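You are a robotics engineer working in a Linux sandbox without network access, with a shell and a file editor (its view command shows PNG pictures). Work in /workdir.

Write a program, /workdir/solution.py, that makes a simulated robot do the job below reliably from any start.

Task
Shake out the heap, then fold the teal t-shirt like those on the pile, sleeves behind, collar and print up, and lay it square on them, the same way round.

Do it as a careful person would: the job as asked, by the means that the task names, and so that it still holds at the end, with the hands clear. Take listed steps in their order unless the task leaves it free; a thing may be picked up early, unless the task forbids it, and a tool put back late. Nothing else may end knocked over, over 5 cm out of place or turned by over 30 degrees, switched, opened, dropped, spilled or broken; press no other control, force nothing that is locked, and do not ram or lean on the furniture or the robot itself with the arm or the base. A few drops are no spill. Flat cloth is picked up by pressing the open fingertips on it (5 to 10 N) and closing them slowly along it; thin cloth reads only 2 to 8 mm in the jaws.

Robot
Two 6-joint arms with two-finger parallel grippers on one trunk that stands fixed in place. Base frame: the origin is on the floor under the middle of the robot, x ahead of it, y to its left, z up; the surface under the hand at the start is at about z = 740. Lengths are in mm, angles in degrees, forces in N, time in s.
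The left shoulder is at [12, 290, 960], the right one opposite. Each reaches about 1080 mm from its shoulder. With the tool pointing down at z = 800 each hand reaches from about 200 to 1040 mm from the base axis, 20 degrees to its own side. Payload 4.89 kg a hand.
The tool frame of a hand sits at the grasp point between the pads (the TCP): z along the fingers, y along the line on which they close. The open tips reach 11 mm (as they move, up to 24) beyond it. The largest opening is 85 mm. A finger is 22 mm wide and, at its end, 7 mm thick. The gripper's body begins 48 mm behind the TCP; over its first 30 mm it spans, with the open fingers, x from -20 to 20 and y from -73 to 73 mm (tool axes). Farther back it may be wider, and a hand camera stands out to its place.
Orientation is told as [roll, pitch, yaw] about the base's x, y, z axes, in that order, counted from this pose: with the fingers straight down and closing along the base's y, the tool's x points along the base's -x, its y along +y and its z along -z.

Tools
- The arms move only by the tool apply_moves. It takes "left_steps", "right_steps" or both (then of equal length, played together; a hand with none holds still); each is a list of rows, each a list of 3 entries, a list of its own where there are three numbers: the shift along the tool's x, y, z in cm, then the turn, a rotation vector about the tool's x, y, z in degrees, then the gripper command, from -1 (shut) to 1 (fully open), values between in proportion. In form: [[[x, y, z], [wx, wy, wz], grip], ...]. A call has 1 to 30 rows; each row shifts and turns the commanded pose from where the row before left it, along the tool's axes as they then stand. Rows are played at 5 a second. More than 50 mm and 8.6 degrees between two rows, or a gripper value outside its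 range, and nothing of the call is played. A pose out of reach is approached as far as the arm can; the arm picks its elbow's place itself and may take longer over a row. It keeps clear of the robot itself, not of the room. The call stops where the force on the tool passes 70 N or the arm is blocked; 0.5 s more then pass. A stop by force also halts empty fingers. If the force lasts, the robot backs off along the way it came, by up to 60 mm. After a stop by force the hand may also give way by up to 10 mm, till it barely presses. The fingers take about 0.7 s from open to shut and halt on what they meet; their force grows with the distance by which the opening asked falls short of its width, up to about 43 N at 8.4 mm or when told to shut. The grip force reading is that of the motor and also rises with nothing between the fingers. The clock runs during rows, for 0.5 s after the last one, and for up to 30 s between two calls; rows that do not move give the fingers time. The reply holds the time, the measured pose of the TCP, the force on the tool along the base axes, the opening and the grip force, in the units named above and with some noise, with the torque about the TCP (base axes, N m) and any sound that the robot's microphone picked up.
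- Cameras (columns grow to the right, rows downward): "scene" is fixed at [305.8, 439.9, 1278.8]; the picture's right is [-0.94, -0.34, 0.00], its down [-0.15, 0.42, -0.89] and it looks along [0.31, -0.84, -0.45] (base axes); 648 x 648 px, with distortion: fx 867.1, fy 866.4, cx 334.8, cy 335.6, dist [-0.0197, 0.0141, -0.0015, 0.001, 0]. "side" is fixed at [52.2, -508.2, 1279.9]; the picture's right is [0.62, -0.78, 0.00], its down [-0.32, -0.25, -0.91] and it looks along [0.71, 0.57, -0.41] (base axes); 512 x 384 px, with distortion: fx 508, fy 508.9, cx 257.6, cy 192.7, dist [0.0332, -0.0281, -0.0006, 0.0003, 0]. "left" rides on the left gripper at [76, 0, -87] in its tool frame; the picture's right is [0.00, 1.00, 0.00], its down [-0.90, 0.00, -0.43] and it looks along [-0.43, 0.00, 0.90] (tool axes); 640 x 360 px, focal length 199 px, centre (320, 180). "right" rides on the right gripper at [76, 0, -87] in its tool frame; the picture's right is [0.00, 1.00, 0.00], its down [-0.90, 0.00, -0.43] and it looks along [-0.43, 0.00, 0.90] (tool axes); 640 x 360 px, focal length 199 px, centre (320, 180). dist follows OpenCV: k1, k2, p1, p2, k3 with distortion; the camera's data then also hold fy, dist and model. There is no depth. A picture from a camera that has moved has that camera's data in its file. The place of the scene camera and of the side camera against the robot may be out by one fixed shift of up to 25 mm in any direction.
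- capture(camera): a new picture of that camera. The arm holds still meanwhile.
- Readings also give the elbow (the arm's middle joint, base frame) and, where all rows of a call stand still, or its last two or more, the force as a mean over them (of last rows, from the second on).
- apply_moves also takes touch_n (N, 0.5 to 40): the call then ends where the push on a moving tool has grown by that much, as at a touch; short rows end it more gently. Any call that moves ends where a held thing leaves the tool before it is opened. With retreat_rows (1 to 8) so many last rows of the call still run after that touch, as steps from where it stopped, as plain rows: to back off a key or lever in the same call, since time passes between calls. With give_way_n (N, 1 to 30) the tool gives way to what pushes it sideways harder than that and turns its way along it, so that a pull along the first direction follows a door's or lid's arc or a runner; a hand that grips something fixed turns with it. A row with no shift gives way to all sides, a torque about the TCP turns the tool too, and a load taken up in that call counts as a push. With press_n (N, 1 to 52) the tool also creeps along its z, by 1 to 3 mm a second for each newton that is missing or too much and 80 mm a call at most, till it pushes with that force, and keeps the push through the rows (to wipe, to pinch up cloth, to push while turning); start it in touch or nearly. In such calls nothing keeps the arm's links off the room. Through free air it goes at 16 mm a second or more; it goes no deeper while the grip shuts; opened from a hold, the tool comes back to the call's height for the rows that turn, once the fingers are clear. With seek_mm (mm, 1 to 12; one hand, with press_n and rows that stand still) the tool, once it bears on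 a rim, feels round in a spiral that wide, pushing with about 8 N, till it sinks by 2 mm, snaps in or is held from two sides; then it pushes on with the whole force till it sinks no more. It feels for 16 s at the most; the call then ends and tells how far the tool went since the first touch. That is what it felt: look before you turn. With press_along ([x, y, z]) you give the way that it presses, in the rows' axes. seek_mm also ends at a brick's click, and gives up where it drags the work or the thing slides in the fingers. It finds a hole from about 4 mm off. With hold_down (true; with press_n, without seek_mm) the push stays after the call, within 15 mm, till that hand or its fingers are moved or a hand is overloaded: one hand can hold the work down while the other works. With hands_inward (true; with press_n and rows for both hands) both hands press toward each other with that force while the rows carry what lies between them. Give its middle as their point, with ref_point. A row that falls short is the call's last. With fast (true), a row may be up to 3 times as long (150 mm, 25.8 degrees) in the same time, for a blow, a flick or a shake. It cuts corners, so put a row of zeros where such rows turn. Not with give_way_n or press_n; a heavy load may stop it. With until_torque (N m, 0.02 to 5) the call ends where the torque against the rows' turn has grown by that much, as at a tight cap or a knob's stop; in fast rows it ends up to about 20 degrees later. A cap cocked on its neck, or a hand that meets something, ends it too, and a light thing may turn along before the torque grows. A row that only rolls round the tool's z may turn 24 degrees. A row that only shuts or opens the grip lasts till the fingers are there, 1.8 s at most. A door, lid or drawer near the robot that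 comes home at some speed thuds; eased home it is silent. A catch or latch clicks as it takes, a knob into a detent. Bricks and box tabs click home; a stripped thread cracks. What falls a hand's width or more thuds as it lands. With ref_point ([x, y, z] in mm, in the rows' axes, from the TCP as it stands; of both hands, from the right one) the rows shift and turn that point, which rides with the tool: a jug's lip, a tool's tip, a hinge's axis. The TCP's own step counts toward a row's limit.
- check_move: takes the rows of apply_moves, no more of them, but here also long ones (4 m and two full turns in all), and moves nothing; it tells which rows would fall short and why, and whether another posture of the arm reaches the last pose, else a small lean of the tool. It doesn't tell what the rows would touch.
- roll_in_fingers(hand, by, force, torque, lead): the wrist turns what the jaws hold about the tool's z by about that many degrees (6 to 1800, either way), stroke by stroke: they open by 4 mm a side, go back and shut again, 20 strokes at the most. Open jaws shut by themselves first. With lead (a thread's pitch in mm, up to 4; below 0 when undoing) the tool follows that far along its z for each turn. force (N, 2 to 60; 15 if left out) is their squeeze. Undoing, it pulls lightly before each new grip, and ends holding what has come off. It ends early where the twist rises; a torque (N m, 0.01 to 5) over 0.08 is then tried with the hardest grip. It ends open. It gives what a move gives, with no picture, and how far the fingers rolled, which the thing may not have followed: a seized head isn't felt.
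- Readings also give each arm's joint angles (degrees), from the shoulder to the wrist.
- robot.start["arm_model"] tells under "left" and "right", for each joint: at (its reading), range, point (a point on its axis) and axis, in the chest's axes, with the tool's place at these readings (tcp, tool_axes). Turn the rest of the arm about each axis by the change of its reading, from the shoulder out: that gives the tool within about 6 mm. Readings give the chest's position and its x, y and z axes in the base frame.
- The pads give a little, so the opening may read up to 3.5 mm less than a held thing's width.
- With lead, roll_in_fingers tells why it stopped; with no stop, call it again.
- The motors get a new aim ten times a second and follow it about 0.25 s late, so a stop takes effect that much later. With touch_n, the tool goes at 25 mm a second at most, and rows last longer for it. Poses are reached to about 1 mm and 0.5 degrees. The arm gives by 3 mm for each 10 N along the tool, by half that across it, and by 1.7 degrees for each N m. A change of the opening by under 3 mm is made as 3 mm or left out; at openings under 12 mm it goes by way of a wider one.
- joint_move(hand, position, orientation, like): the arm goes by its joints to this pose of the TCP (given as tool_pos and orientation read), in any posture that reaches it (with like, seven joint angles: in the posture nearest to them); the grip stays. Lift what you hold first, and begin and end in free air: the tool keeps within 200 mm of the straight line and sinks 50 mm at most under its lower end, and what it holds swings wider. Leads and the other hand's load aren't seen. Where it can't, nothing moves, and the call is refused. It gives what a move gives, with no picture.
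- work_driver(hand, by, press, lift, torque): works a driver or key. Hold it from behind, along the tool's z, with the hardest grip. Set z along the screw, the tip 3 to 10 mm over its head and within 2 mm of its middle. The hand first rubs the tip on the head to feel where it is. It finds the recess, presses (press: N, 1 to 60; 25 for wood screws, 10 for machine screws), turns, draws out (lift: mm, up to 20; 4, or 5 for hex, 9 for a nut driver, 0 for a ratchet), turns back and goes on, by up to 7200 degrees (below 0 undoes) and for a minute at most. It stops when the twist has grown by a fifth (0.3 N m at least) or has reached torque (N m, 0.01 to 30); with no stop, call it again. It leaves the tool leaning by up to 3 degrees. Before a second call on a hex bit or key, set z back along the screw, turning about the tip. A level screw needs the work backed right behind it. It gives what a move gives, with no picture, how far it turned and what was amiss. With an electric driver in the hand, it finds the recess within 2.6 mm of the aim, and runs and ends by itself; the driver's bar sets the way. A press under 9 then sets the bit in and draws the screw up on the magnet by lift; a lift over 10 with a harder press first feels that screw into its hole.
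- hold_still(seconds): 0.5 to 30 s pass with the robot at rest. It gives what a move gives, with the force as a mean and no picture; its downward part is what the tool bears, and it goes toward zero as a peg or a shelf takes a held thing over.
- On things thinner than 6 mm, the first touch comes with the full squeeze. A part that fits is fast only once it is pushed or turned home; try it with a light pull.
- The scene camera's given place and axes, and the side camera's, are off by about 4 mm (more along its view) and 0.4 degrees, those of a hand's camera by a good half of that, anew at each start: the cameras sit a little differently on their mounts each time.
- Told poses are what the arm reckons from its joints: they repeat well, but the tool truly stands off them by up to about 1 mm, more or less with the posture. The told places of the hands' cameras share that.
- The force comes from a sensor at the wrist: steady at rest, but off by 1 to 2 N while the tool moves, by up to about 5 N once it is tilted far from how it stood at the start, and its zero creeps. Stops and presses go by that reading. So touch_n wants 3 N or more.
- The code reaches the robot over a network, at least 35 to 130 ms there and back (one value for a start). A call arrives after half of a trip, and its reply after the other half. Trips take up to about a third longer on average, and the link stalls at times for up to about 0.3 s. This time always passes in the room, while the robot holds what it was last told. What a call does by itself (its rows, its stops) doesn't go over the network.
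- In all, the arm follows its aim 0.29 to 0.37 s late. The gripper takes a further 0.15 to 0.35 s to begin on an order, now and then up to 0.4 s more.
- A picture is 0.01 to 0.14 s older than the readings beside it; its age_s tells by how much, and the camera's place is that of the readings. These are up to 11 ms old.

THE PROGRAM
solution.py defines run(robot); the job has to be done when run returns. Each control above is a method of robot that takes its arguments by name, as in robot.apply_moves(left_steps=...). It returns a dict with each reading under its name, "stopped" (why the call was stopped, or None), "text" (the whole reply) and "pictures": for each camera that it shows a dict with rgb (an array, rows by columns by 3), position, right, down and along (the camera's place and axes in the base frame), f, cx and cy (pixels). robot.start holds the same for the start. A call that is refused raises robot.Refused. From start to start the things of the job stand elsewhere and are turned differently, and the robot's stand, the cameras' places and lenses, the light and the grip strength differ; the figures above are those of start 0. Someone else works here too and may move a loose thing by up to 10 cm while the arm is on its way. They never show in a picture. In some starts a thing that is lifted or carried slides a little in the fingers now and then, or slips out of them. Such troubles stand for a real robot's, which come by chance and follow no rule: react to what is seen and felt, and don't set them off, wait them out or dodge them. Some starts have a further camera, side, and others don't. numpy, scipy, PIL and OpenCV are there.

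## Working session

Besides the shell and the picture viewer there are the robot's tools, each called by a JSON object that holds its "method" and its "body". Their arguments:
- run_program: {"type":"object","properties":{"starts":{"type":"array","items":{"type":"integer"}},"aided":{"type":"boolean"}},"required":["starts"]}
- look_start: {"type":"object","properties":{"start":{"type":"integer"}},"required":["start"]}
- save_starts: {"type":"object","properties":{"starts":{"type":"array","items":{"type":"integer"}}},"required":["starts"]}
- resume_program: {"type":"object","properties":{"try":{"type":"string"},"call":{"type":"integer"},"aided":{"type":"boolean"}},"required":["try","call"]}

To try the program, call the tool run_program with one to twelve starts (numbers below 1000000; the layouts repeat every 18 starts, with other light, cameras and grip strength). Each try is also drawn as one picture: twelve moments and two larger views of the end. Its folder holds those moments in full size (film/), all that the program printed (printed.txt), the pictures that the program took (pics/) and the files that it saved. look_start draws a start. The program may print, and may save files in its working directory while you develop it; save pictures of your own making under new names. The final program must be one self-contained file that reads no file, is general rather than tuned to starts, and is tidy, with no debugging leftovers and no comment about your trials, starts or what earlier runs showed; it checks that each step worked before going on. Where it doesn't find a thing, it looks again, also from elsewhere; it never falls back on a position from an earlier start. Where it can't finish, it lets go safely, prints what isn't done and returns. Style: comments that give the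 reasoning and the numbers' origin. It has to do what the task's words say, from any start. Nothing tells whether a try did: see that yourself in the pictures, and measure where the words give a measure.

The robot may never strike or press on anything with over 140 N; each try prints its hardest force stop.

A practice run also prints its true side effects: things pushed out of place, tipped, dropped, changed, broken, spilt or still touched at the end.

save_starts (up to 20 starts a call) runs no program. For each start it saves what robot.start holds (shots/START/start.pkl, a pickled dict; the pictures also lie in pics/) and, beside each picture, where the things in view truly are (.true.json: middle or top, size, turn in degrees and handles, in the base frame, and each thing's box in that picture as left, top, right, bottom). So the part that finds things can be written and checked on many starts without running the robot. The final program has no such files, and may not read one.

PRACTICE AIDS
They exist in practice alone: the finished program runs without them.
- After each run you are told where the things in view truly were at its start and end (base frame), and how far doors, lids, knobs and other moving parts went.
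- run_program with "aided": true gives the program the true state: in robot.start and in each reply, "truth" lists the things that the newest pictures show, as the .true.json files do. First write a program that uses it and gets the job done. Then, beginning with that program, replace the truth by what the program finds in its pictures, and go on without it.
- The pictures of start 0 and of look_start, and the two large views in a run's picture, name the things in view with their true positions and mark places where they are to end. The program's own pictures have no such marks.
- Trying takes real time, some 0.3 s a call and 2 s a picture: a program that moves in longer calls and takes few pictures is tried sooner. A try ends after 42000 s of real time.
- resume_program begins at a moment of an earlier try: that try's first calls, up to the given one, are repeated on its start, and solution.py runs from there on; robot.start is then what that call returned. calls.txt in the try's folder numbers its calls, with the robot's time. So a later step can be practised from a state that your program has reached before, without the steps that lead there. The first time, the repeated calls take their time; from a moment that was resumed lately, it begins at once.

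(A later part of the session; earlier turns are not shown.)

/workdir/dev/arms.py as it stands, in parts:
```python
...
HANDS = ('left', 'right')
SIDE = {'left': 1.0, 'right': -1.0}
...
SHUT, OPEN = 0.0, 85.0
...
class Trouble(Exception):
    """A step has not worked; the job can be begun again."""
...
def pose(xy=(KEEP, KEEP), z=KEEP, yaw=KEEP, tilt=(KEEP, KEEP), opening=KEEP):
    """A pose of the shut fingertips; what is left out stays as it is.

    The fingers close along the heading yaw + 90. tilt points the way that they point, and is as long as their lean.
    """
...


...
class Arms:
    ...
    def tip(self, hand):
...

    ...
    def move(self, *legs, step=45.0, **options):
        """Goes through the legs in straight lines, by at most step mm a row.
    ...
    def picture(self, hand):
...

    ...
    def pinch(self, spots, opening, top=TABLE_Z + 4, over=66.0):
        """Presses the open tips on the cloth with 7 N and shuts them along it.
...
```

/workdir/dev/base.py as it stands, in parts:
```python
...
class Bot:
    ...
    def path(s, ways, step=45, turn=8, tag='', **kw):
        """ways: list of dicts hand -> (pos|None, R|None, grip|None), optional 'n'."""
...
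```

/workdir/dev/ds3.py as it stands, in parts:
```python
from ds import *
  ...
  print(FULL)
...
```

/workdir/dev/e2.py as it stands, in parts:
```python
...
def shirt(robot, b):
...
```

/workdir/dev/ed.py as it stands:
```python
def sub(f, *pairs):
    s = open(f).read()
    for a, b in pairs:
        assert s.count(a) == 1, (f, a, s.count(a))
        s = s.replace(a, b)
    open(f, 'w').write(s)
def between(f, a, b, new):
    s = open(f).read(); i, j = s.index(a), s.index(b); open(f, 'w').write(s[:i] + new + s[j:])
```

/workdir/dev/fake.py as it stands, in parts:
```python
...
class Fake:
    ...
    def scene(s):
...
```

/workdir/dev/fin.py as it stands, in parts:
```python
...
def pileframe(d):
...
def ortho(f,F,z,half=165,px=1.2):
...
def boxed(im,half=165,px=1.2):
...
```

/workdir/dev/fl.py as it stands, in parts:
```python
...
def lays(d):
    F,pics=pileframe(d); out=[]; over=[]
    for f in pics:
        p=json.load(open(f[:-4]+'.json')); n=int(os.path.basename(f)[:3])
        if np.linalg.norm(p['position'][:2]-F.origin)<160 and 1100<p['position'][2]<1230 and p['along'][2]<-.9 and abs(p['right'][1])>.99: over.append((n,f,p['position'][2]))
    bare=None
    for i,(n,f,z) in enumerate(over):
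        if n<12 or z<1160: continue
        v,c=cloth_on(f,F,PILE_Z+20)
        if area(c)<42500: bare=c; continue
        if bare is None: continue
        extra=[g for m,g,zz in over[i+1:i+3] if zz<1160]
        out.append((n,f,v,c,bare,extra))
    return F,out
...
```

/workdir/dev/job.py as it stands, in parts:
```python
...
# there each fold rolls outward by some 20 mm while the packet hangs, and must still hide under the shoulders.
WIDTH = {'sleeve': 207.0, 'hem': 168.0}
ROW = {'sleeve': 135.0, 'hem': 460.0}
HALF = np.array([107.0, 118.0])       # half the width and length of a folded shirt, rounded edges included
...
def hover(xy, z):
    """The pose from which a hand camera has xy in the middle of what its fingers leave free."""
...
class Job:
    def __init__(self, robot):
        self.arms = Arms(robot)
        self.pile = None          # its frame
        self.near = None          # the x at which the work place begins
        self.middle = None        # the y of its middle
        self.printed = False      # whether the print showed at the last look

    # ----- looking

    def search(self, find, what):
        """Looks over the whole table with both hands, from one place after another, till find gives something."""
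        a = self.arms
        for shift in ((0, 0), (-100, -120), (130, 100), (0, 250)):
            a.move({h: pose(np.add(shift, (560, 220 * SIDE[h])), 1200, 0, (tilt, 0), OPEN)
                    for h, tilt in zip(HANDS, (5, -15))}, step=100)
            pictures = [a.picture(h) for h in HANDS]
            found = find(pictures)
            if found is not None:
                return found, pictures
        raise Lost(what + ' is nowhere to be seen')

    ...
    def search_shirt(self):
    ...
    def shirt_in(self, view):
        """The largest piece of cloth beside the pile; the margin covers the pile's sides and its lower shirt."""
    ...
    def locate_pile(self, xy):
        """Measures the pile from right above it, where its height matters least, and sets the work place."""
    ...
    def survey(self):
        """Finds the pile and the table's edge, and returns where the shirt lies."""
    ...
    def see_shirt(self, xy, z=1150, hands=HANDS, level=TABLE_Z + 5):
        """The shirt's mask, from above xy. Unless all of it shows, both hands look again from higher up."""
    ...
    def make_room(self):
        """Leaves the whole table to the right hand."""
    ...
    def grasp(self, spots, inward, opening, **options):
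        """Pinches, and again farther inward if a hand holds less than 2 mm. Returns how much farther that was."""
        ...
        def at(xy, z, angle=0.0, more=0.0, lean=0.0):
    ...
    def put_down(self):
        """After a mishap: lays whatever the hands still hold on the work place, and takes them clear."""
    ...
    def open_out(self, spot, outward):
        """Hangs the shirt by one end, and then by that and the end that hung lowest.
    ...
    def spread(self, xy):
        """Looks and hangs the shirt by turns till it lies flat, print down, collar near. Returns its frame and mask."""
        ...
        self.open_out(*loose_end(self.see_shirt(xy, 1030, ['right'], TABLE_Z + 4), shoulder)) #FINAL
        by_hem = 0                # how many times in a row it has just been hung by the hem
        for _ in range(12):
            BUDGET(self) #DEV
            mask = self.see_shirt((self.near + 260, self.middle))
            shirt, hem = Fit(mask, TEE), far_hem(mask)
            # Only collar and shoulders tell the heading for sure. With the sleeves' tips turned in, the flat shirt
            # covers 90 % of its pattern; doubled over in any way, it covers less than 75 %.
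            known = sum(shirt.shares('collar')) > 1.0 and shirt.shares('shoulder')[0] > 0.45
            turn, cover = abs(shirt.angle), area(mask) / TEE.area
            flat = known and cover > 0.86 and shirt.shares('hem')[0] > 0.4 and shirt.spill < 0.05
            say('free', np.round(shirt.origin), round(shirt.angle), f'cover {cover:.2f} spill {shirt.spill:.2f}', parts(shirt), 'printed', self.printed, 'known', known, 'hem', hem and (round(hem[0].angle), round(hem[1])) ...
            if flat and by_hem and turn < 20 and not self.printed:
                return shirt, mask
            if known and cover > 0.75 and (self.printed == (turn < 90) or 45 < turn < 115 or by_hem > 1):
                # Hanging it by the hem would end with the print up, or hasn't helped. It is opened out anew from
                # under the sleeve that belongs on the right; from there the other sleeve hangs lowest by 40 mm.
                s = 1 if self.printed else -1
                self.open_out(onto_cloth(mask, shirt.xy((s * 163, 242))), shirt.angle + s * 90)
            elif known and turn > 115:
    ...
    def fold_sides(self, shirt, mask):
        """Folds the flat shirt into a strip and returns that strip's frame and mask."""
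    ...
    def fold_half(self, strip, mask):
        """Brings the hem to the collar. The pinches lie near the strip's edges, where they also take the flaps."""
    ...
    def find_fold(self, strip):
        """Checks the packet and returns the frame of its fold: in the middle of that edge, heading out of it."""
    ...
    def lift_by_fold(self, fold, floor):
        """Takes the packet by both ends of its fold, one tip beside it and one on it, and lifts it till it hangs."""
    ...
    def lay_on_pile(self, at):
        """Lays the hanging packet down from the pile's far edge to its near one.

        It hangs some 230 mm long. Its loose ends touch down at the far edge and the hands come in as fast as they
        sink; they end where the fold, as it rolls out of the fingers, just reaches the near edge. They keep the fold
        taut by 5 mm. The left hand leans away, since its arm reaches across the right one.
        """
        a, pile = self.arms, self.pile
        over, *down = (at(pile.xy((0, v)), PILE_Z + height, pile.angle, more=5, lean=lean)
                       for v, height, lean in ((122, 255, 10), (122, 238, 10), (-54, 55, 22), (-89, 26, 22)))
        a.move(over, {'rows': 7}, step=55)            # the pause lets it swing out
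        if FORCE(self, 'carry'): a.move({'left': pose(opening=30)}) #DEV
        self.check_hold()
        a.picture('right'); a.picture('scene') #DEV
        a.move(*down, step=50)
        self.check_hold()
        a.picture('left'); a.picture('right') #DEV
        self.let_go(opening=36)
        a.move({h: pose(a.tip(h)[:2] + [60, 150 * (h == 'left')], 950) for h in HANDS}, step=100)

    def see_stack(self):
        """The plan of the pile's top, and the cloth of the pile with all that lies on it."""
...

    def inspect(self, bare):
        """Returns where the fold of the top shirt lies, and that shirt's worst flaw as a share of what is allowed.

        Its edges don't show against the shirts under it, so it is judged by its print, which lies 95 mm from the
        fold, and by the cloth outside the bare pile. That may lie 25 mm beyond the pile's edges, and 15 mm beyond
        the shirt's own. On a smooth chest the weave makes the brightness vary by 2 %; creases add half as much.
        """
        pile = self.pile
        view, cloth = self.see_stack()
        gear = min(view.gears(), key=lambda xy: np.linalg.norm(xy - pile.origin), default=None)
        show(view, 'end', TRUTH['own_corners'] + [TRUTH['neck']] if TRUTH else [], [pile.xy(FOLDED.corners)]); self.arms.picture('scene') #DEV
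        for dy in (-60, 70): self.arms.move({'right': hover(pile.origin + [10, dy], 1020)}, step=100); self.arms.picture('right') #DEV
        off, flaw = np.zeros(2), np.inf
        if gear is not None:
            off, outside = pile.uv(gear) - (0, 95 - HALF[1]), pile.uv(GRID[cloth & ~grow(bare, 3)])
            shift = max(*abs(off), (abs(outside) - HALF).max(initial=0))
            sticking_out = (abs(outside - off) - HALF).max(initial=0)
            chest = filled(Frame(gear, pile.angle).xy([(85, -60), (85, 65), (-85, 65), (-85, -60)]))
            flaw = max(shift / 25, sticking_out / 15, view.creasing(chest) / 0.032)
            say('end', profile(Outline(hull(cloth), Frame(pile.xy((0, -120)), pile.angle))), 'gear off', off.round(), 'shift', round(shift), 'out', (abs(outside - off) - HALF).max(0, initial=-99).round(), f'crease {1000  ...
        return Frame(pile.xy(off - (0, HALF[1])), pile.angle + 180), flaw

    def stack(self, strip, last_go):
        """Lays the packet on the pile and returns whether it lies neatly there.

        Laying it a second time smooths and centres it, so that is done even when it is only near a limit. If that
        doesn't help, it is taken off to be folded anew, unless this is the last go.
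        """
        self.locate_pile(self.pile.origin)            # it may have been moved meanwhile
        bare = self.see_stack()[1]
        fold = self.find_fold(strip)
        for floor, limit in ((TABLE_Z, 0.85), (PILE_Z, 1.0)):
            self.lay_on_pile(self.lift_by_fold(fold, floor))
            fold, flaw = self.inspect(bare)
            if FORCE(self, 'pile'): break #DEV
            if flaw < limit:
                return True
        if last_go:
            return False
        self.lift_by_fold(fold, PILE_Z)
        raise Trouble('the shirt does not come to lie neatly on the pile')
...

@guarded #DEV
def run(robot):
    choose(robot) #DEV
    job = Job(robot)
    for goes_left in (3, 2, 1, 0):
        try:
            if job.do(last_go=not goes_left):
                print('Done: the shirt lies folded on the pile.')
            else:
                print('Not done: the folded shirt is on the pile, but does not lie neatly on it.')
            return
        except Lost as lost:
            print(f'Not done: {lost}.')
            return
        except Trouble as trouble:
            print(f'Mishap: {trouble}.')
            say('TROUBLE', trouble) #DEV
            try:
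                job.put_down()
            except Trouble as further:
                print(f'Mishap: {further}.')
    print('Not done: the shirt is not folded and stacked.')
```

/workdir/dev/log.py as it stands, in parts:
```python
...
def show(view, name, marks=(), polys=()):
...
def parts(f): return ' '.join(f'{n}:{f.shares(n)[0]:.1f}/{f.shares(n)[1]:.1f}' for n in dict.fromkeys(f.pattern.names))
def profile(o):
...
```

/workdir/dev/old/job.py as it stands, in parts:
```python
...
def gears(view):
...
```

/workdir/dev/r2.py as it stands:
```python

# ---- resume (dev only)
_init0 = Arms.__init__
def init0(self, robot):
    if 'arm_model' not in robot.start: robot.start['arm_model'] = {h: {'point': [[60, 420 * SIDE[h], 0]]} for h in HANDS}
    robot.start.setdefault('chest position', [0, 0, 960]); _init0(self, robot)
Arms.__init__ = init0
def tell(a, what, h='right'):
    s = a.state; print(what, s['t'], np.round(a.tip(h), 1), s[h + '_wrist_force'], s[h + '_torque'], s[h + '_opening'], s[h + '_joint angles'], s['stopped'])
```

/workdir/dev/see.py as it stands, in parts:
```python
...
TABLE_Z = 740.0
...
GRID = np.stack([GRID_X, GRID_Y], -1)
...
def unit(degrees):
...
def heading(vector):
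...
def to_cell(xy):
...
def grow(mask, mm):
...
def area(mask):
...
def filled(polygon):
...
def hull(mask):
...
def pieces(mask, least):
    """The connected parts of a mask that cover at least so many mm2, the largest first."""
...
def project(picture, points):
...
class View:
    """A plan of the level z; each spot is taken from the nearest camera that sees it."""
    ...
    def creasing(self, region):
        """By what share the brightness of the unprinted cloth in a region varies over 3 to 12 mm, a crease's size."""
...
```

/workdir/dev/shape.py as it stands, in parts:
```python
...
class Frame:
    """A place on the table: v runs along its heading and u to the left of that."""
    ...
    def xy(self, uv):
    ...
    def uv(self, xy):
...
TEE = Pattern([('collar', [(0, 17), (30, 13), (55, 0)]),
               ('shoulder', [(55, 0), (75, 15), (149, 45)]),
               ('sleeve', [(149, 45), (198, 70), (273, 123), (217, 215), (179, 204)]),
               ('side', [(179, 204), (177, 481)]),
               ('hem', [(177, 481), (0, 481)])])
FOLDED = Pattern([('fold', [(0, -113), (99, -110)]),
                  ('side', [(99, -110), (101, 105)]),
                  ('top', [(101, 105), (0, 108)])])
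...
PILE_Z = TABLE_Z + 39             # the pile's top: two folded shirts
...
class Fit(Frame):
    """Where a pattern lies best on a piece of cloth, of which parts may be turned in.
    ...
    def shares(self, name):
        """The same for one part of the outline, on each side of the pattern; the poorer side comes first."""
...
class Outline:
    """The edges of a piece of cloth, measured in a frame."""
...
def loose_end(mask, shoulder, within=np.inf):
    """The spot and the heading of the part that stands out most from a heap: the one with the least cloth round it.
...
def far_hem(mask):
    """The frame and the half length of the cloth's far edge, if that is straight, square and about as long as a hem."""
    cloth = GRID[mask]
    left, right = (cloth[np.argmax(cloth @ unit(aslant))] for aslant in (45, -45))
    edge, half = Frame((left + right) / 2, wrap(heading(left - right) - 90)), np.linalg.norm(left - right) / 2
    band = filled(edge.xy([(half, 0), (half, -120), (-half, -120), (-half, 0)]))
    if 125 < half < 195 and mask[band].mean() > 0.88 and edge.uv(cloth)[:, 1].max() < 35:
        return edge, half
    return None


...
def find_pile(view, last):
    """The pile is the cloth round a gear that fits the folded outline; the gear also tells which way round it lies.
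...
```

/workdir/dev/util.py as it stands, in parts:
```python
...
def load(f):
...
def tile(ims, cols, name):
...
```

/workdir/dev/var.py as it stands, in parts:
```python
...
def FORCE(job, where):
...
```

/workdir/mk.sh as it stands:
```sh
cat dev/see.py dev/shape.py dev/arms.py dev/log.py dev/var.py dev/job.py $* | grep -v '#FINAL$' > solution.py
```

View /workdir/view/a.png

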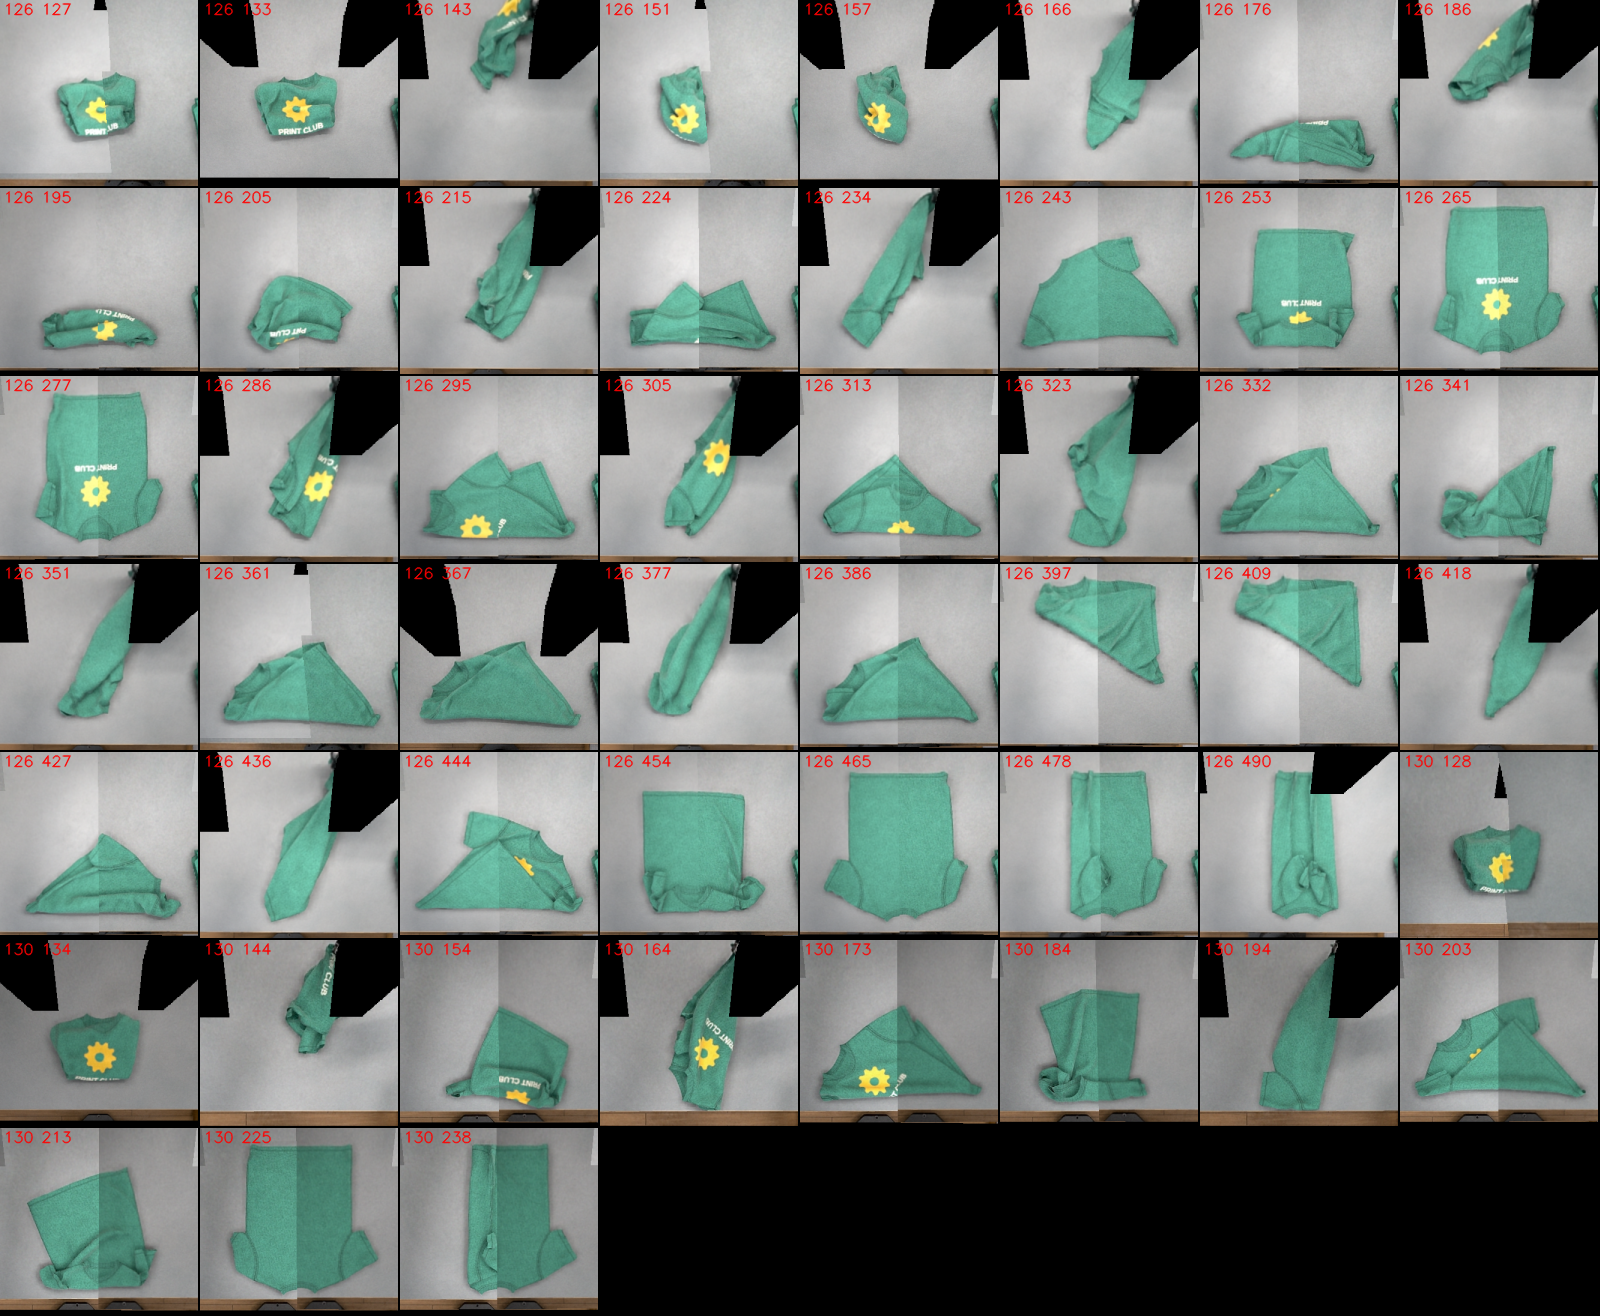

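```bash
cd /workdir; cat > dev/sq2.py <<'E'
from fin import *
exec(open('/workdir/dev/log.py').read().split('FAKE = False')[1])
out=[]
for d,ns in (('runs/026_start126',(176,195,205,224,243,253,265,277,295,313,332,341,386,397,409,427,444,454,465)),('runs/026_start130',(154,173,184,203,213,225))):
    F,_=pileframe(d)
    for n in ns:
        v=View([load(f'{d}/pics/{n:03d}_left.png'),load(f'{d}/pics/{n+1:03d}_right.png')],745); m=pieces(v.cloth&~grow(filled(F.xy(FOLDED.corners)),35),4000)[0]
        f=Fit(m,TEE); cloth=GRID[m]
        left, right = (cloth[np.argmax(cloth @ unit(s * 45))] for s in (1, -1)); e, h = Frame((left + right) / 2, heading(left - right) - 90), np.linalg.norm(left - right) / 2
        fill=[m[filled(e.xy([(h,0),(h,-k),(-h,-k),(-h,0)]))].mean().round(2) for k in (120,200)]
        print(d[-3:],n,f'ang {f.angle:.0f} cover {area(m)/TEE.area:.2f} len {np.ptp(f.uv(cloth)[:,1]):.0f}',parts(f),f'half {h:.0f} fill {fill[0]} {fill[1]} beyond {e.uv(cloth)[:,1].max():.0f} y {area(m&v.yellow):.0f}')
E
python3 dev/sq2.py; cd dev; python3 - <<'E'
from gal import *
for it in D:
    m=it['m']; cloth=GRID[m]
    left, right = (cloth[np.argmax(cloth @ unit(s * 45))] for s in (1, -1)); e, h = Frame((left + right) / 2, heading(left - right) - 90), np.linalg.norm(left - right) / 2
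    it['f']=m[filled(e.xy([(h,0),(h,-200),(-h,-200),(-h,0)]))].mean()
print(sorted(round(it['f'],2) for it in D if it['name'][-2:]=='.1')[:8]); print([(it['name'],round(it['f'],2)) for it in D if it['name'][3:] in ('118.6','121.3','121.5','121.8','110.5')])
E
```

```text
126 176 ang 115 cover 0.27 len 430 collar:0.5/0.9 shoulder:0.1/0.4 sleeve:0.0/0.0 side:0.0/0.7 hem:0.0/0.0 half 209 fill 0.69 0.44 beyond 46 y 0
126 195 ang 157 cover 0.19 len 200 collar:0.6/0.7 shoulder:0.6/0.6 sleeve:0.0/0.7 side:0.0/0.0 hem:0.0/0.0 half 173 fill 0.55 0.34 beyond 45 y 3240
126 205 ang -26 cover 0.29 len 268 collar:0.0/0.0 shoulder:0.0/0.0 sleeve:0.0/0.0 side:0.0/0.6 hem:0.4/0.6 half 121 fill 1.0 0.8 beyond 33 y 116
126 224 ang -60 cover 0.40 len 425 collar:0.0/0.0 shoulder:0.0/0.0 sleeve:0.0/0.7 side:0.0/0.4 hem:0.2/0.8 half 193 fill 0.96 0.77 beyond 47 y 0
126 243 ang -132 cover 0.63 len 472 collar:0.9/0.9 shoulder:0.9/1.0 sleeve:0.3/0.9 side:0.0/0.5 hem:0.0/0.1 half 117 fill 0.98 0.97 beyond 14 y 0
126 253 ang -2 cover 0.70 len 392 collar:0.0/0.0 shoulder:0.0/0.0 sleeve:0.0/0.1 side:0.0/0.9 hem:0.7/0.9 half 153 fill 0.97 0.98 beyond 11 y 2004
126 265 ang 1 cover 0.90 len 488 collar:0.4/0.5 shoulder:1.0/1.0 sleeve:0.2/0.2 side:0.1/0.9 hem:0.8/0.9 half 148 fill 1.0 1.0 beyond 6 y 6320
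126 277 ang -1 cover 0.88 len 496 collar:0.3/0.6 shoulder:1.0/1.0 sleeve:0.1/0.4 side:0.0/0.8 hem:0.7/0.7 half 138 fill 0.95 0.97 beyond 0 y 6364
126 295 ang -61 cover 0.53 len 452 collar:0.0/0.0 shoulder:0.0/0.0 sleeve:0.0/0.0 side:0.2/0.5 hem:0.3/0.8 half 187 fill 0.99 0.94 beyond 70 y 5588
126 313 ang 39 cover 0.42 len 388 collar:0.0/0.0 shoulder:0.0/0.0 sleeve:0.0/0.1 side:0.0/0.7 hem:0.7/0.8 half 249 fill 0.5 0.3 beyond 191 y 2600
126 332 ang -151 cover 0.52 len 378 collar:0.7/1.0 shoulder:0.8/0.9 sleeve:0.1/0.4 side:0.0/0.4 hem:0.0/0.0 half 113 fill 0.99 0.99 beyond 13 y 120
126 341 ang 177 cover 0.39 len 327 collar:0.0/0.0 shoulder:0.0/0.0 sleeve:0.0/0.0 side:0.4/0.8 hem:0.6/0.8 half 196 fill 0.73 0.72 beyond 8 y 0
126 386 ang -51 cover 0.47 len 413 collar:0.0/0.0 shoulder:0.0/0.0 sleeve:0.0/0.0 side:0.0/0.4 hem:0.7/1.0 half 173 fill 0.99 0.9 beyond 28 y 0
126 397 ang -86 cover 0.48 len 409 collar:0.0/0.0 shoulder:0.0/0.0 sleeve:0.0/0.0 side:0.1/0.7 hem:0.7/0.8 half 182 fill 0.98 0.87 beyond 24 y 0
126 409 ang -88 cover 0.48 len 407 collar:0.0/0.0 shoulder:0.0/0.0 sleeve:0.0/0.0 side:0.1/0.8 hem:0.9/1.0 half 177 fill 0.97 0.88 beyond 13 y 0
126 427 ang -45 cover 0.41 len 387 collar:0.0/0.0 shoulder:0.0/0.0 sleeve:0.0/0.0 side:0.2/0.7 hem:0.6/0.7 half 225 fill 0.56 0.34 beyond 186 y 0
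126 444 ang 134 cover 0.59 len 464 collar:0.8/0.8 shoulder:0.6/0.8 sleeve:0.1/0.9 side:0.0/0.8 hem:0.0/0.0 half 117 fill 0.97 0.95 beyond 12 y 1600
126 454 ang -2 cover 0.74 len 403 collar:0.0/0.0 shoulder:0.0/0.0 sleeve:0.0/0.2 side:0.0/1.0 hem:0.9/0.9 half 163 fill 1.0 0.99 beyond 8 y 0
126 465 ang 2 cover 0.94 len 497 collar:0.7/1.0 shoulder:0.8/0.8 sleeve:0.1/0.7 side:0.5/0.6 hem:0.6/0.9 half 156 fill 0.97 0.98 beyond 0 y 0
130 154 ang -22 cover 0.44 len 333 collar:0.0/0.0 shoulder:0.0/0.0 sleeve:0.0/0.2 side:0.0/0.9 hem:0.1/0.7 half 120 fill 0.99 0.98 beyond 7 y 2272
130 173 ang -139 cover 0.53 len 421 collar:0.8/0.8 shoulder:0.7/0.8 sleeve:0.1/0.2 side:0.0/0.7 hem:0.0/0.0 half 123 fill 0.99 1.0 beyond 11 y 6104
130 184 ang -88 cover 0.58 len 357 collar:0.0/0.0 shoulder:0.0/0.0 sleeve:0.0/0.0 side:0.6/0.9 hem:0.1/0.7 half 160 fill 0.95 0.9 beyond 37 y 0
130 203 ang -135 cover 0.57 len 462 collar:0.8/1.0 shoulder:0.9/0.9 sleeve:0.1/0.9 side:0.0/0.9 hem:0.0/0.0 half 174 fill 0.95 0.91 beyond 32 y 548
130 213 ang 21 cover 0.67 len 399 collar:0.0/0.0 shoulder:0.0/0.0 sleeve:0.0/0.0 side:0.2/0.7 hem:0.7/1.0 half 171 fill 0.99 0.98 beyond 14 y 0
130 225 ang -0 cover 0.98 len 496 collar:0.7/1.0 shoulder:0.9/0.9 sleeve:0.3/0.8 side:0.8/0.9 hem:0.6/0.7 half 163 fill 0.97 0.98 beyond 2 y 0
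[np.float64(0.44), np.float64(0.94), np.float64(0.99), np.float64(0.99), np.float64(0.99), np.float64(1.0), np.float64(1.0), np.float64(1.0)]
[('23_110.5', np.float64(1.0)), ('23_118.6', np.float64(0.74)), ('23_121.3', np.float64(0.97)), ('23_121.5', np.float64(0.78)), ('23_121.8', np.float64(0.93))]
```

```bash
cd /workdir/dev; python3 - <<'E'
from ed import *
sub('shape.py',
 ("(half, -120), (-half, -120), (-half, 0)]))\n    if 125 < half < 195 and mask[band].mean() > 0.88", "(half, -200), (-half, -200), (-half, 0)]))\n    if 125 < half < 195 and mask[band].mean() > 0.92"))
sub('job.py',
 ("""            known = sum(shirt.shares('collar')) > 1.0 and shirt.shares('shoulder')[0] > 0.45
            turn, cover = abs(shirt.angle), area(mask) / TEE.area
""", """            turn, cover = abs(shirt.angle), area(mask) / TEE.area
            known = cover > 0.4 and np.mean(shirt.shares('collar')) * shirt.shares('shoulder')[0] > 0.3
"""),
 ("{'sleeve': 207.0, 'hem': 168.0}", "{'sleeve': 202.0, 'hem': 163.0}"))
E
cd ..; sed -i 's/area(c)<42500/area(c)<41000/' dev/fl.py; python3 dev/fl.py runs/026_start140 runs/026_start134 runs/022_start10[456]; python3 - <<'E'
import sys; sys.path.insert(0,'/workdir/dev')
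from fin import *
p=find_pile(View([load('runs/026_start140/pics/087_right.png')],PILE_Z),None); print(p.origin,p.angle+1.5)
E
cat > dev/x.py <<'E'
@guarded
def run(robot):
    j = Job(robot); a = j.arms; a.state.setdefault('stopped', None)
    j.pile = Frame((487, -269), 13); j.near, j.middle = 365, 150
    view, _ = j.see_stack(); gear = view.gears()[0]; print('gear', j.pile.uv(gear))
    fold = Frame(j.pile.xy(j.pile.uv(gear) - (0, 95)), j.pile.angle + 180)
    _play = a.play
    def play(steps, options):
        _play(steps, options)
        print(options, *[f"{h} uv {np.round(j.pile.uv(a.tip(h)[:2]))} z {a.tip(h)[2]:.0f} o {a.state[h + '_opening']} F {a.state[h + '_wrist_force']} {a.state[h + '_orientation']}" for h in HANDS])
        a.picture('left'); a.picture('right'); a.picture('scene')
    a.play = play
    a.pinch({'left': (fold.xy((-75, -8)), 13, 18), 'right': (fold.xy((75, -8)), 13)}, 46, top=PILE_Z + 13)
E
sh mk.sh dev/r2.py dev/x.py
```

```text
026_start140 103 off [ -3. -17.] shift 0.66 out 0.27 crease 0.98 | u 98 -111 v 105 -129 size [209. 234.]  
026_start140 120 off [ -1. -29.] shift 1.16 out 2.34 crease 0.62 | u 111 -123 v 124 -116 size [234. 240.]  
026_start140 147 off [ -0. -49.] shift 1.98 out 3.60 crease 0.61 | u 119 -128 v 123 -128 size [247. 251.]  
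026_start134 103 off [-1.  4.] shift 0.17 out 0.35 crease 0.51 | u 98 -110 v 110 -119 size [209. 229.]  
022_start104 106 off [-2.  3.] shift 0.18 out 0.27 crease 0.68 | u 102 -112 v 110 -119 size [213. 229.] true u 105 -114 w 219 14 rounds 4 goes 1 lays 2 relay False more 6 hemw 160
022_start105 105 off [-2. -0.] shift 0.07 out 0.11 crease 0.54 | u 98 -107 v 109 -120 size [205. 229.] true u 104 -109 w 213 15 rounds 4 goes 1 lays 2 relay False more 0 hemw 170
022_start106 104 off [  1. -14.] shift 0.57 out 0.45 crease 1.01 | u 107 -103 v 111 -127 size [211. 237.] true u 109 -104 w 213 16 rounds 4 goes 1 lays 2 relay False more 6 hemw 170
[ 483.34944732 -272.95776214] 12.229825084674301
```

{"method": "resume_program", "body": {"try": "026_start140", "call": 80, "aided": true}}

```text
start 140: the program ran to its end; ended at 173 s after 14 calls; force stops 0; side effects: club tee is still touched; picture: runs/027_start140/film.png
truly, at the start (base frame, mm): teal t-shirt middle [616.0, 13.0, 775.0], its own corners (two of the hem, then the upper outer ends) [[646.0, -45.0, 741.0], [594.0, 2.0, 741.0], [617.0, 119.0, 741.0], [652.0, 40.0, 741.0]], the middle of its top edge [636.0, 31.0, 816.0], 17% lying open; folded teal t-shirt middle [486.0, -269.0, 771.0], turned -77.0 degrees; folded teal t-shirt middle [496.0, -256.0, 750.0], turned -80.0 degrees
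truly, at the end (base frame, mm): teal t-shirt middle [462.0, -280.0, 794.0], its own corners (two of the hem, then the upper outer ends) [[568.0, -215.0, 794.0], [584.0, -303.0, 785.0], [521.0, -333.0, 792.0], [472.0, -240.0, 797.0]], the middle of its top edge [576.0, -254.0, 794.0], 26% lying open; folded teal t-shirt middle [486.0, -269.0, 771.0], turned -77.0 degrees; folded teal t-shirt middle [496.0, -256.0, 750.0], turned -80.0 degrees
gear [ -5.39973756 -43.74816083]
{} left uv [  70. -132.] z 794 o 46.4 F [0.5, -1.2, 0.9] [-0.2, -17.9, -76.8] right uv [ -80. -131.] z 791 o 46.8 F [-0.5, -0.1, 1.2] [-0.2, -0.1, 102.7]
{'press_n': 7.0} left uv [  67. -131.] z 790 o 11.5 F [0.8, -0.2, 0.8] [0.2, -18.2, -77.4] right uv [ -81. -130.] z 788 o 11.5 F [-0.5, -0.2, 1.5] [0.0, 0.3, 103.1]
{} left uv [  67. -132.] z 792 o 0.0 F [0.9, -0.1, -0.2] [-0.2, -17.9, -76.8] right uv [ -80. -130.] z 789 o 0.0 F [-0.7, -0.1, -0.2] [0.0, -0.3, 103.0]
```

```bash
cd /workdir/dev; python3 - <<'E'
from ed import *
sub('job.py',
 ("        self.printed = False      # whether the print showed at the last look\n",
  "        self.printed = False      # whether the print showed at the last look\n        self.carried = False      # whether the shirt has been carried to the pile yet\n"),
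 ('''    def search(self, find, what):
        """Looks over the whole table with both hands, from one place after another, till find gives something."""
        a = self.arms
        for shift in ((0, 0), (-100, -120), (130, 100), (0, 250)):
            a.move({h: pose(np.add(shift, (560, 220 * SIDE[h])), 1200, 0, (tilt, 0), OPEN)
                    for h, tilt in zip(HANDS, (5, -15))}, step=100)
            pictures = [a.picture(h) for h in HANDS]
''', '''    def overview(self, shift=(0, 0)):
        """Two pictures that together show the whole table."""
        self.arms.move({h: pose(np.add(shift, (560, 220 * SIDE[h])), 1200, 0, (tilt, 0), OPEN)
                        for h, tilt in zip(HANDS, (5, -15))}, step=100)
        return [self.arms.picture(h) for h in HANDS]

    def search(self, find, what):
        """Looks over the table from one place after another, till find gives something."""
        for shift in ((0, 0), (-100, -120), (130, 100), (0, 250)):
            pictures = self.overview(shift)
'''),
 ("at(pile.xy((0, v)), PILE_Z + height", "at(pile.xy((3, v)), PILE_Z + height"),
 ("        taut by 5 mm. The left hand leans away, since its arm reaches across the right one.\n",
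  "        taut by 5 mm. The left hand leans away, since its arm reaches across the right one; that sets the cloth\n        3 mm to the right.\n"))
between('job.py', "    def inspect(self, bare):", "@guarded #DEV", '''    def inspect(self, bare):
        """Returns where to take the fold of the top shirt, and that shirt's worst flaw as a share of what is allowed.

        Its edges don't show against the shirts under it, so it is judged by its print, which lies 95 mm from the
        fold, and by the cloth outside the bare pile. Its edges and its width may be off by 25 mm, less the 2 mm
        that a drooping edge hides, and cloth may stick out of its three open sides by 15 mm. On a smooth chest the
        weave makes the brightness vary by 2 %; creases add half as much.
        """
        pile = self.pile
        view, cloth = self.see_stack()
        gear = min(view.gears(), key=lambda xy: np.linalg.norm(xy - pile.origin), default=None)
        show(view, 'end', TRUTH['own_corners'] + [TRUTH['neck']] if TRUTH else [], [pile.xy(FOLDED.corners)]); self.arms.picture('scene') #DEV
        for dy in (-60, 70): self.arms.move({'right': hover(pile.origin + [10, dy], 1020)}, step=100); self.arms.picture('right') #DEV
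        off, flaw = np.zeros(2), np.inf
        if gear is not None:
            off, outside = pile.uv(gear) - (0, 95 - HALF[1]), pile.uv(GRID[cloth & ~grow(bare, 3)])
            shift = max(*abs(off), (abs(outside) - HALF).max(initial=0))
            too_wide = np.ptp(pile.uv(GRID[cloth])[:, 0]) - 2 * HALF[0]
            u, v = (outside - off).T
            sticking_out = np.max([abs(u) - HALF[0], v - HALF[1]], initial=0)
            chest = filled(Frame(gear, pile.angle).xy([(85, -60), (85, 65), (-85, 65), (-85, -60)]))
            flaw = max(shift / 23, too_wide / 21, sticking_out / 15, view.creasing(chest) / 0.031)
            say('end', profile(Outline(hull(cloth), Frame(pile.xy((0, -120)), pile.angle))), 'gear off', off.round(), f'shift {shift:.0f} wide {too_wide:.0f} out {sticking_out:.0f} crease {1000 * view.creasing(chest):.0f} flaw {100 * flaw:.0f}') #DEV
        # The fingers need the pile under them, so a fold that overhangs is taken at the pile's edge.
        return Frame(pile.xy(np.clip(off, (-15, 0), (15, 60)) - (0, HALF[1])), pile.angle + 180), flaw

    def stack(self, strip):
        """Lays the packet on the pile. If it doesn't lie neatly it is laid once more, which smooths and centres it."""
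        self.locate_pile(self.pile.origin)            # it may have been moved meanwhile
        bare = self.see_stack()[1]
        fold = self.find_fold(strip)
        self.carried = True
        for floor in (TABLE_Z, PILE_Z):
            self.lay_on_pile(self.lift_by_fold(fold, floor))
            fold, flaw = self.inspect(bare)
            if FORCE(self, 'pile'): break #DEV
            if FORCE(self, 'relay'): continue #DEV
            if flaw < 1:
                return
        raise Trouble('the shirt does not lie neatly on the pile')

    def fetch_back(self):
        """Returns where the shirt lies after a mishap at the pile. If none of it is beside the pile, it is on top.

        It is then taken off by a light pinch of its top layer, from which it falls open.
        """
        for _ in range(3):
            mask = self.shirt_in(View(self.overview()))
            if mask is not None:
                return GRID[mask].mean(0)
            self.make_room()
            self.grasp({'right': (self.pile.xy((0, 30)), 90)}, {'right': unit(180)}, 40, top=PILE_Z + 25)
            self.put_down()
        return self.search_shirt()

    def do(self):
        """One go at the whole job."""
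        strip, mask = self.fold_sides(*self.spread(self.fetch_back() if self.carried else self.survey()))
        if FORCE(self, 'strip'): raise Trouble('forced') #DEV
        self.fold_half(strip, mask)
        if FORCE(self, 'packet'): raise Trouble('forced') #DEV
        self.stack(strip)


''')
sub('job.py', ('''    for goes_left in (3, 2, 1, 0):
        try:
            if job.do(last_go=not goes_left):
                print('Done: the shirt lies folded on the pile.')
            else:
                print('Not done: the folded shirt is on the pile, but does not lie neatly on it.')
            return
''', '''    for _ in range(4):
        try:
            job.do()
            print('Done: the shirt lies folded on the pile.')
            return
'''), ("'Not done: the shirt is not folded and stacked.'", "'Not done: the shirt does not lie neatly folded on the pile.'"))
E
grep -n "def put_down" -A16 job.py
```

```text
161:    def put_down(self):
162-        """After a mishap: lays whatever the hands still hold on the work place, and takes them clear."""
163-        a = self.arms
164-        full = [h for h in HANDS if a.holds(h)]
165-        empty = [h for h in HANDS if h not in full]
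166-        if empty:
167-            self.let_go(empty)
168-        if full:
169-            a.move({h: pose(z=max(a.tip(h)[2], 950)) for h in HANDS}, {h: self.aside(h) for h in empty}, step=80)
170-            centre = np.mean([a.tip(h)[:2] for h in full], axis=0)
171-            a.move(*[{h: pose(a.tip(h)[:2] - centre + (self.near + x, self.middle), z, tilt=UPRIGHT) for h in full}
172-                     for x, z in ((400, 1150), (150, TABLE_Z + 35))], step=60)
173-            self.let_go(full)
174-        a.move({h: pose(z=max(a.tip(h)[2], 950)) for h in HANDS}, step=80)
175-
176-    # ----- shaking out
177-
```

```bash
cd /workdir/dev; python3 - <<'E'
from ed import *
sub('job.py', ("40, top=PILE_Z + 25)\n", "40, top=PILE_Z + 12)\n            self.arms.move({'right': pose(z=PILE_Z + 440)}, step=60)      # till it hangs clear of the pile\n"))
E
cat > x.py <<'E'
@guarded
def run(robot):
    j = Job(robot); a = j.arms; a.state.setdefault('stopped', None)
    j.pile = Frame((483.3, -273), 12.2); j.near, j.middle = 365, 150
    bare = filled(j.pile.xy(FOLDED.corners * 0.95))
    fold, flaw = j.inspect(bare); print('flaw', flaw)
    _play = a.play
    def play(steps, options):
        _play(steps, options)
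        if a.tip('right')[2] < 800: print(options, *[f"{h} uv {np.round(j.pile.uv(a.tip(h)[:2]))} z {a.tip(h)[2]:.0f} o {a.state[h + '_opening']} F {a.state[h + '_wrist_force']}" for h in HANDS])
    a.play = play
    j.lay_on_pile(j.lift_by_fold(fold, PILE_Z))
    fold, flaw = j.inspect(bare); print('flaw', flaw)
    xy = j.fetch_back(); print(xy)
    j.make_room(); j.open_out(*loose_end(j.see_shirt(xy, 1030, ['right'], TABLE_Z + 4), a.base['right'])); j.see_shirt((j.near + 260, j.middle))
E
cd ..; sh mk.sh dev/r2.py dev/x.py
```

```text
(no output)
```

{"method": "resume_program", "body": {"try": "026_start140", "call": 80, "aided": true}}

```text
start 140: the program ran to its end; ended at 264 s after 61 calls; force stops 0; side effects: none; picture: runs/028_start140/film.png
truly, at the start (base frame, mm): teal t-shirt middle [616.0, 13.0, 775.0], its own corners (two of the hem, then the upper outer ends) [[646.0, -45.0, 741.0], [594.0, 2.0, 741.0], [617.0, 119.0, 741.0], [652.0, 40.0, 741.0]], the middle of its top edge [636.0, 31.0, 816.0], 17% lying open; folded teal t-shirt middle [486.0, -269.0, 771.0], turned -77.0 degrees; folded teal t-shirt middle [496.0, -256.0, 750.0], turned -80.0 degrees
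truly, at the end (base frame, mm): teal t-shirt middle [485.0, 158.0, 752.0], its own corners (two of the hem, then the upper outer ends) [[480.0, -39.0, 754.0], [490.0, -102.0, 745.0], [705.0, 218.0, 747.0], [478.0, 354.0, 748.0]], the middle of its top edge [451.0, 353.0, 744.0], 51% lying open
flaw 0.9796487828416209
{} left uv [  72. -110.] z 794 o 46.4 F [0.7, -1.0, 0.6] right uv [ -76. -110.] z 790 o 45.6 F [-1.0, 0.0, 0.8]
{'press_n': 7.0} left uv [  70. -109.] z 791 o 12.8 F [1.5, -0.3, 6.5] right uv [ -77. -109.] z 789 o 12.8 F [0.4, -1.1, 7.1]
{} left uv [  70. -110.] z 792 o 7.6 F [1.0, -1.2, 3.4] right uv [ -76. -110.] z 790 o 6.8 F [-0.1, -1.3, 3.6]
flaw 1.2663020469231223
{} left uv [813.  92.] z 1120 o 85.2 F [0.1, -0.3, 0.3] right uv [-1. 29.] z 791 o 40.4 F [-0.6, -0.3, 1.5]
{'press_n': 7.0} left uv [813.  92.] z 1120 o 85.2 F [0.3, -0.2, 0.2] right uv [-1. 30.] z 787 o 3.6 F [-2.2, 1.7, 6.0]
{} left uv [873.  93.] z 1150 o 85.2 F [-0.1, 0.1, -0.1] right uv [409. 118.] z 777 o 3.6 F [-0.6, -0.3, 0.8]
[629.87666851 161.84467733]
{} left uv [812.  90.] z 1119 o 85.2 F [-0.6, 0.4, 0.2] right uv [389. 381.] z 744 o 55.2 F [-0.4, -0.5, 0.8]
{'press_n': 7.0} left uv [812.  90.] z 1119 o 85.2 F [0.1, 0.3, 0.3] right uv [391. 382.] z 743 o 5.2 F [-1.1, 1.0, 7.4]
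{} left uv [812.  90.] z 1119 o 85.2 F [-0.3, 0.0, 0.0] right uv [164. 429.] z 772 o 4.8 F [-1.2, -0.5, -0.4]
{} left uv [410.  83.] z 1130 o 85.2 F [-0.2, 0.5, 0.6] right uv [164. 428.] z 772 o 4.8 F [-0.4, 0.2, -0.8]
{} left uv [341.  93.] z 744 o 54.8 F [0.0, 0.1, 0.5] right uv [165. 428.] z 772 o 4.8 F [-1.1, -0.1, -0.3]
{'press_n': 7.0} left uv [341.  94.] z 742 o 4.8 F [0.2, -0.3, 7.3] right uv [164. 428.] z 772 o 4.8 F [-1.4, -0.1, -0.7]
{} left uv [610.  82.] z 756 o 4.3 F [-0.1, 0.3, 0.3] right uv [238.   0.] z 758 o 4.8 F [-0.5, 0.1, -0.2]
```

```bash
cd /workdir; grep -E '^end|^strip' runs/028_start140/log.txt | cut -c1-300; ls runs/028_start140 runs/028_start140/pics | grep png | tr '\n' ' '; python3 - <<'E'
import sys; sys.path.insert(0,'/workdir/dev')
from fin import *
F=Frame((483.3,-273),12.2); d='runs/028_start140'; R=sorted(glob.glob(d+'/pics/*right.png')); R=[r for r in R if '/000' not in r]
ims=[boxed(ortho(R[i],F,795)) for i in (0,3)]
for f in sorted(glob.glob(d+'/v*.png'))[2:]:
    a=to_cell((950,520)).astype(int); ims.append(cv2.imread(f)[a[1]:a[1]+340,a[0]:a[0]+380,::-1].copy())
for f in sorted(glob.glob(d+'/pics/*scene.png'))[-2:]:
    p=load(f); c,r=project(dict(p,f=p.get('f',p.get('fx'))),np.array([483,-273,780.])); ims.append(cv2.resize(p['rgb'][max(0,int(r)-150):int(r)+150,max(0,int(c)-170):int(c)+170],None,fx=1.15,fy=1.15))
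tile(ims,4,'a')
E
```

```text
end L[99, 99, 95, None, None, None] R[-102, -109, -110, None, None, None] ends[[-8, -9, -9, -6, -5], [217, 224, 226, 226, 220]] top 814.0 neck [  4. 223.] gear off [ -3. -16.] shift 16 wide -5 out 4 crease 30 flaw 98
end L[106, 110, 111, None, None, None] R[-97, -110, -114, None, None, None] ends[[4, 3, 2, 5, 7], [233, 236, 239, 241, 235]] top 814.0 neck [ 10. 231.] gear off [  1. -16.] shift 16 wide 12 out 19 crease 28 flaw 127
strip length 399.1979794807272
film.png v01_end.png v02_end.png v03_look.png v04_strip.png v05_look.png 105_right.png 107_right.png 108_scene.png 110_right.png 112_right.png 119_right.png 120_scene.png 122_left.png 123_right.png 127_right.png 128_scene.png 130_right.png 132_right.png 134_left.png 135_right.png 148_left.png 149_right.png 152_right.png 162_left.png 171_left.png 172_right.png 
```

View /workdir/view/a.png

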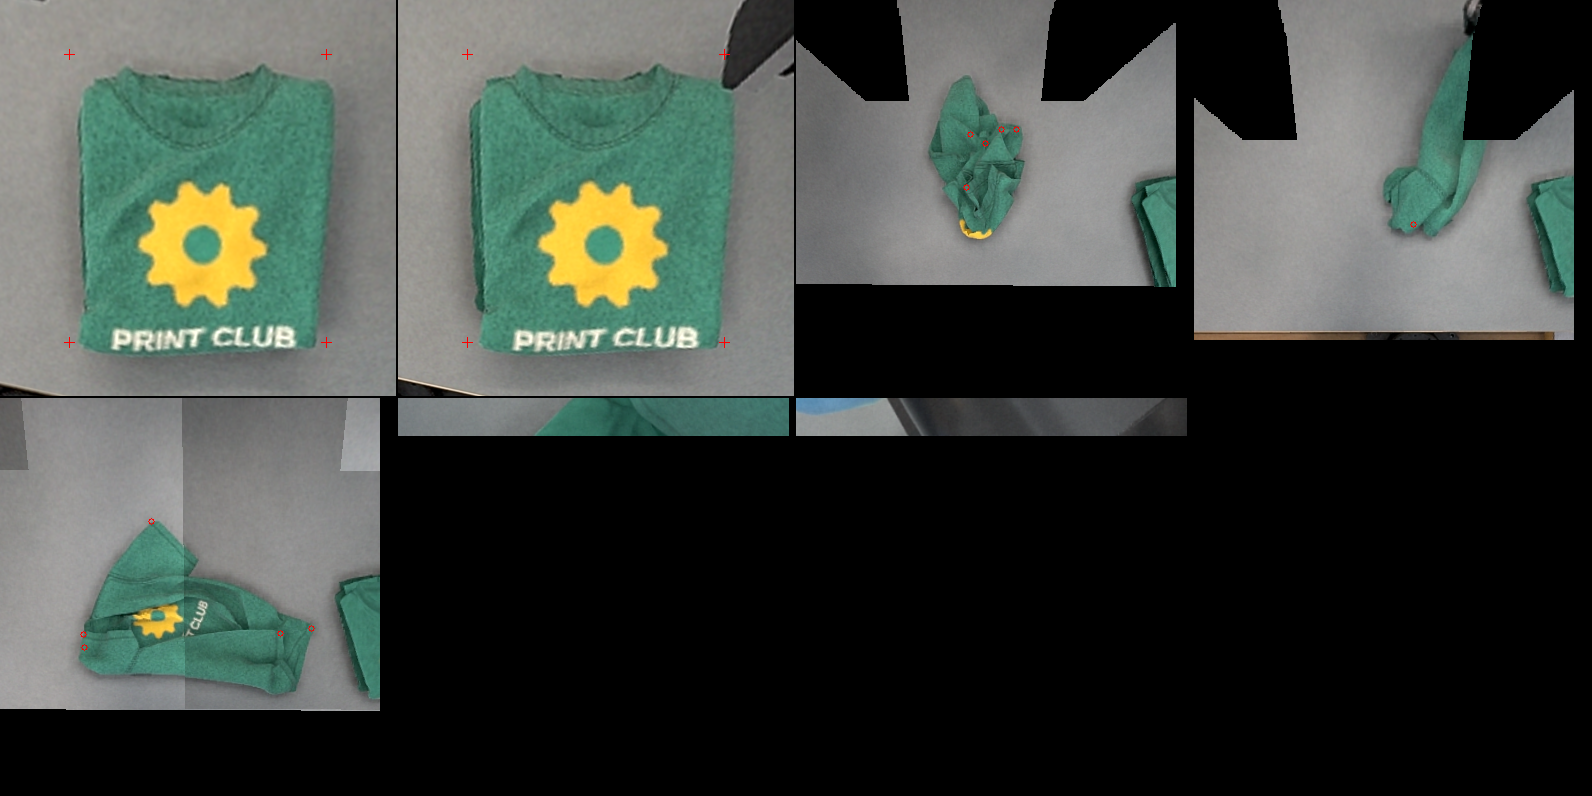

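```bash
cd /workdir; python3 - <<'E'
import sys; sys.path.insert(0,'/workdir/dev')
from fin import *
F=Frame((483.3,-273),12.2); d='runs/028_start140'
tile([boxed(ortho(f'{d}/pics/{i}_right.png',F,795)) for i in (107,127,130,132)],4,'a')
E
grep -A1 "pic right" runs/028_start140/log.txt | grep "pic right" | cut -c1-160 | head -8
```

```text
  pic right t=165.0 [[[569, -213, 792], [585, -302, 785], [526, -332, 793], [476, -239, 797]], [583, -247, 788]] 0.26 814.0
  pic right t=166.6 [[[569, -213, 792], [585, -302, 785], [526, -332, 793], [476, -239, 797]], [583, -247, 788]] 0.26 814.0
  pic right t=167.9 [[[569, -213, 792], [585, -302, 785], [526, -332, 793], [476, -239, 797]], [583, -247, 788]] 0.26 814.0
  pic right t=183.7 [[[599, -189, 806], [608, -273, 794], [616, -295, 873], [600, -195, 921]], [631, -235, 834]] 0.08 1057.0
  pic right t=186.3 [[[587, -187, 796], [606, -272, 788], [553, -312, 791], [486, -218, 796]], [589, -240, 801]] 0.26 828.0
  pic right t=193.0 [[[588, -187, 796], [606, -272, 787], [553, -312, 791], [486, -218, 796]], [590, -240, 800]] 0.28 814.0
  pic right t=194.5 [[[588, -187, 796], [606, -272, 787], [553, -312, 791], [486, -218, 796]], [590, -240, 800]] 0.28 814.0
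  pic right t=195.8 [[[588, -187, 796], [606, -272, 787], [553, -312, 791], [486, -218, 796]], [590, -240, 800]] 0.28 814.0
```

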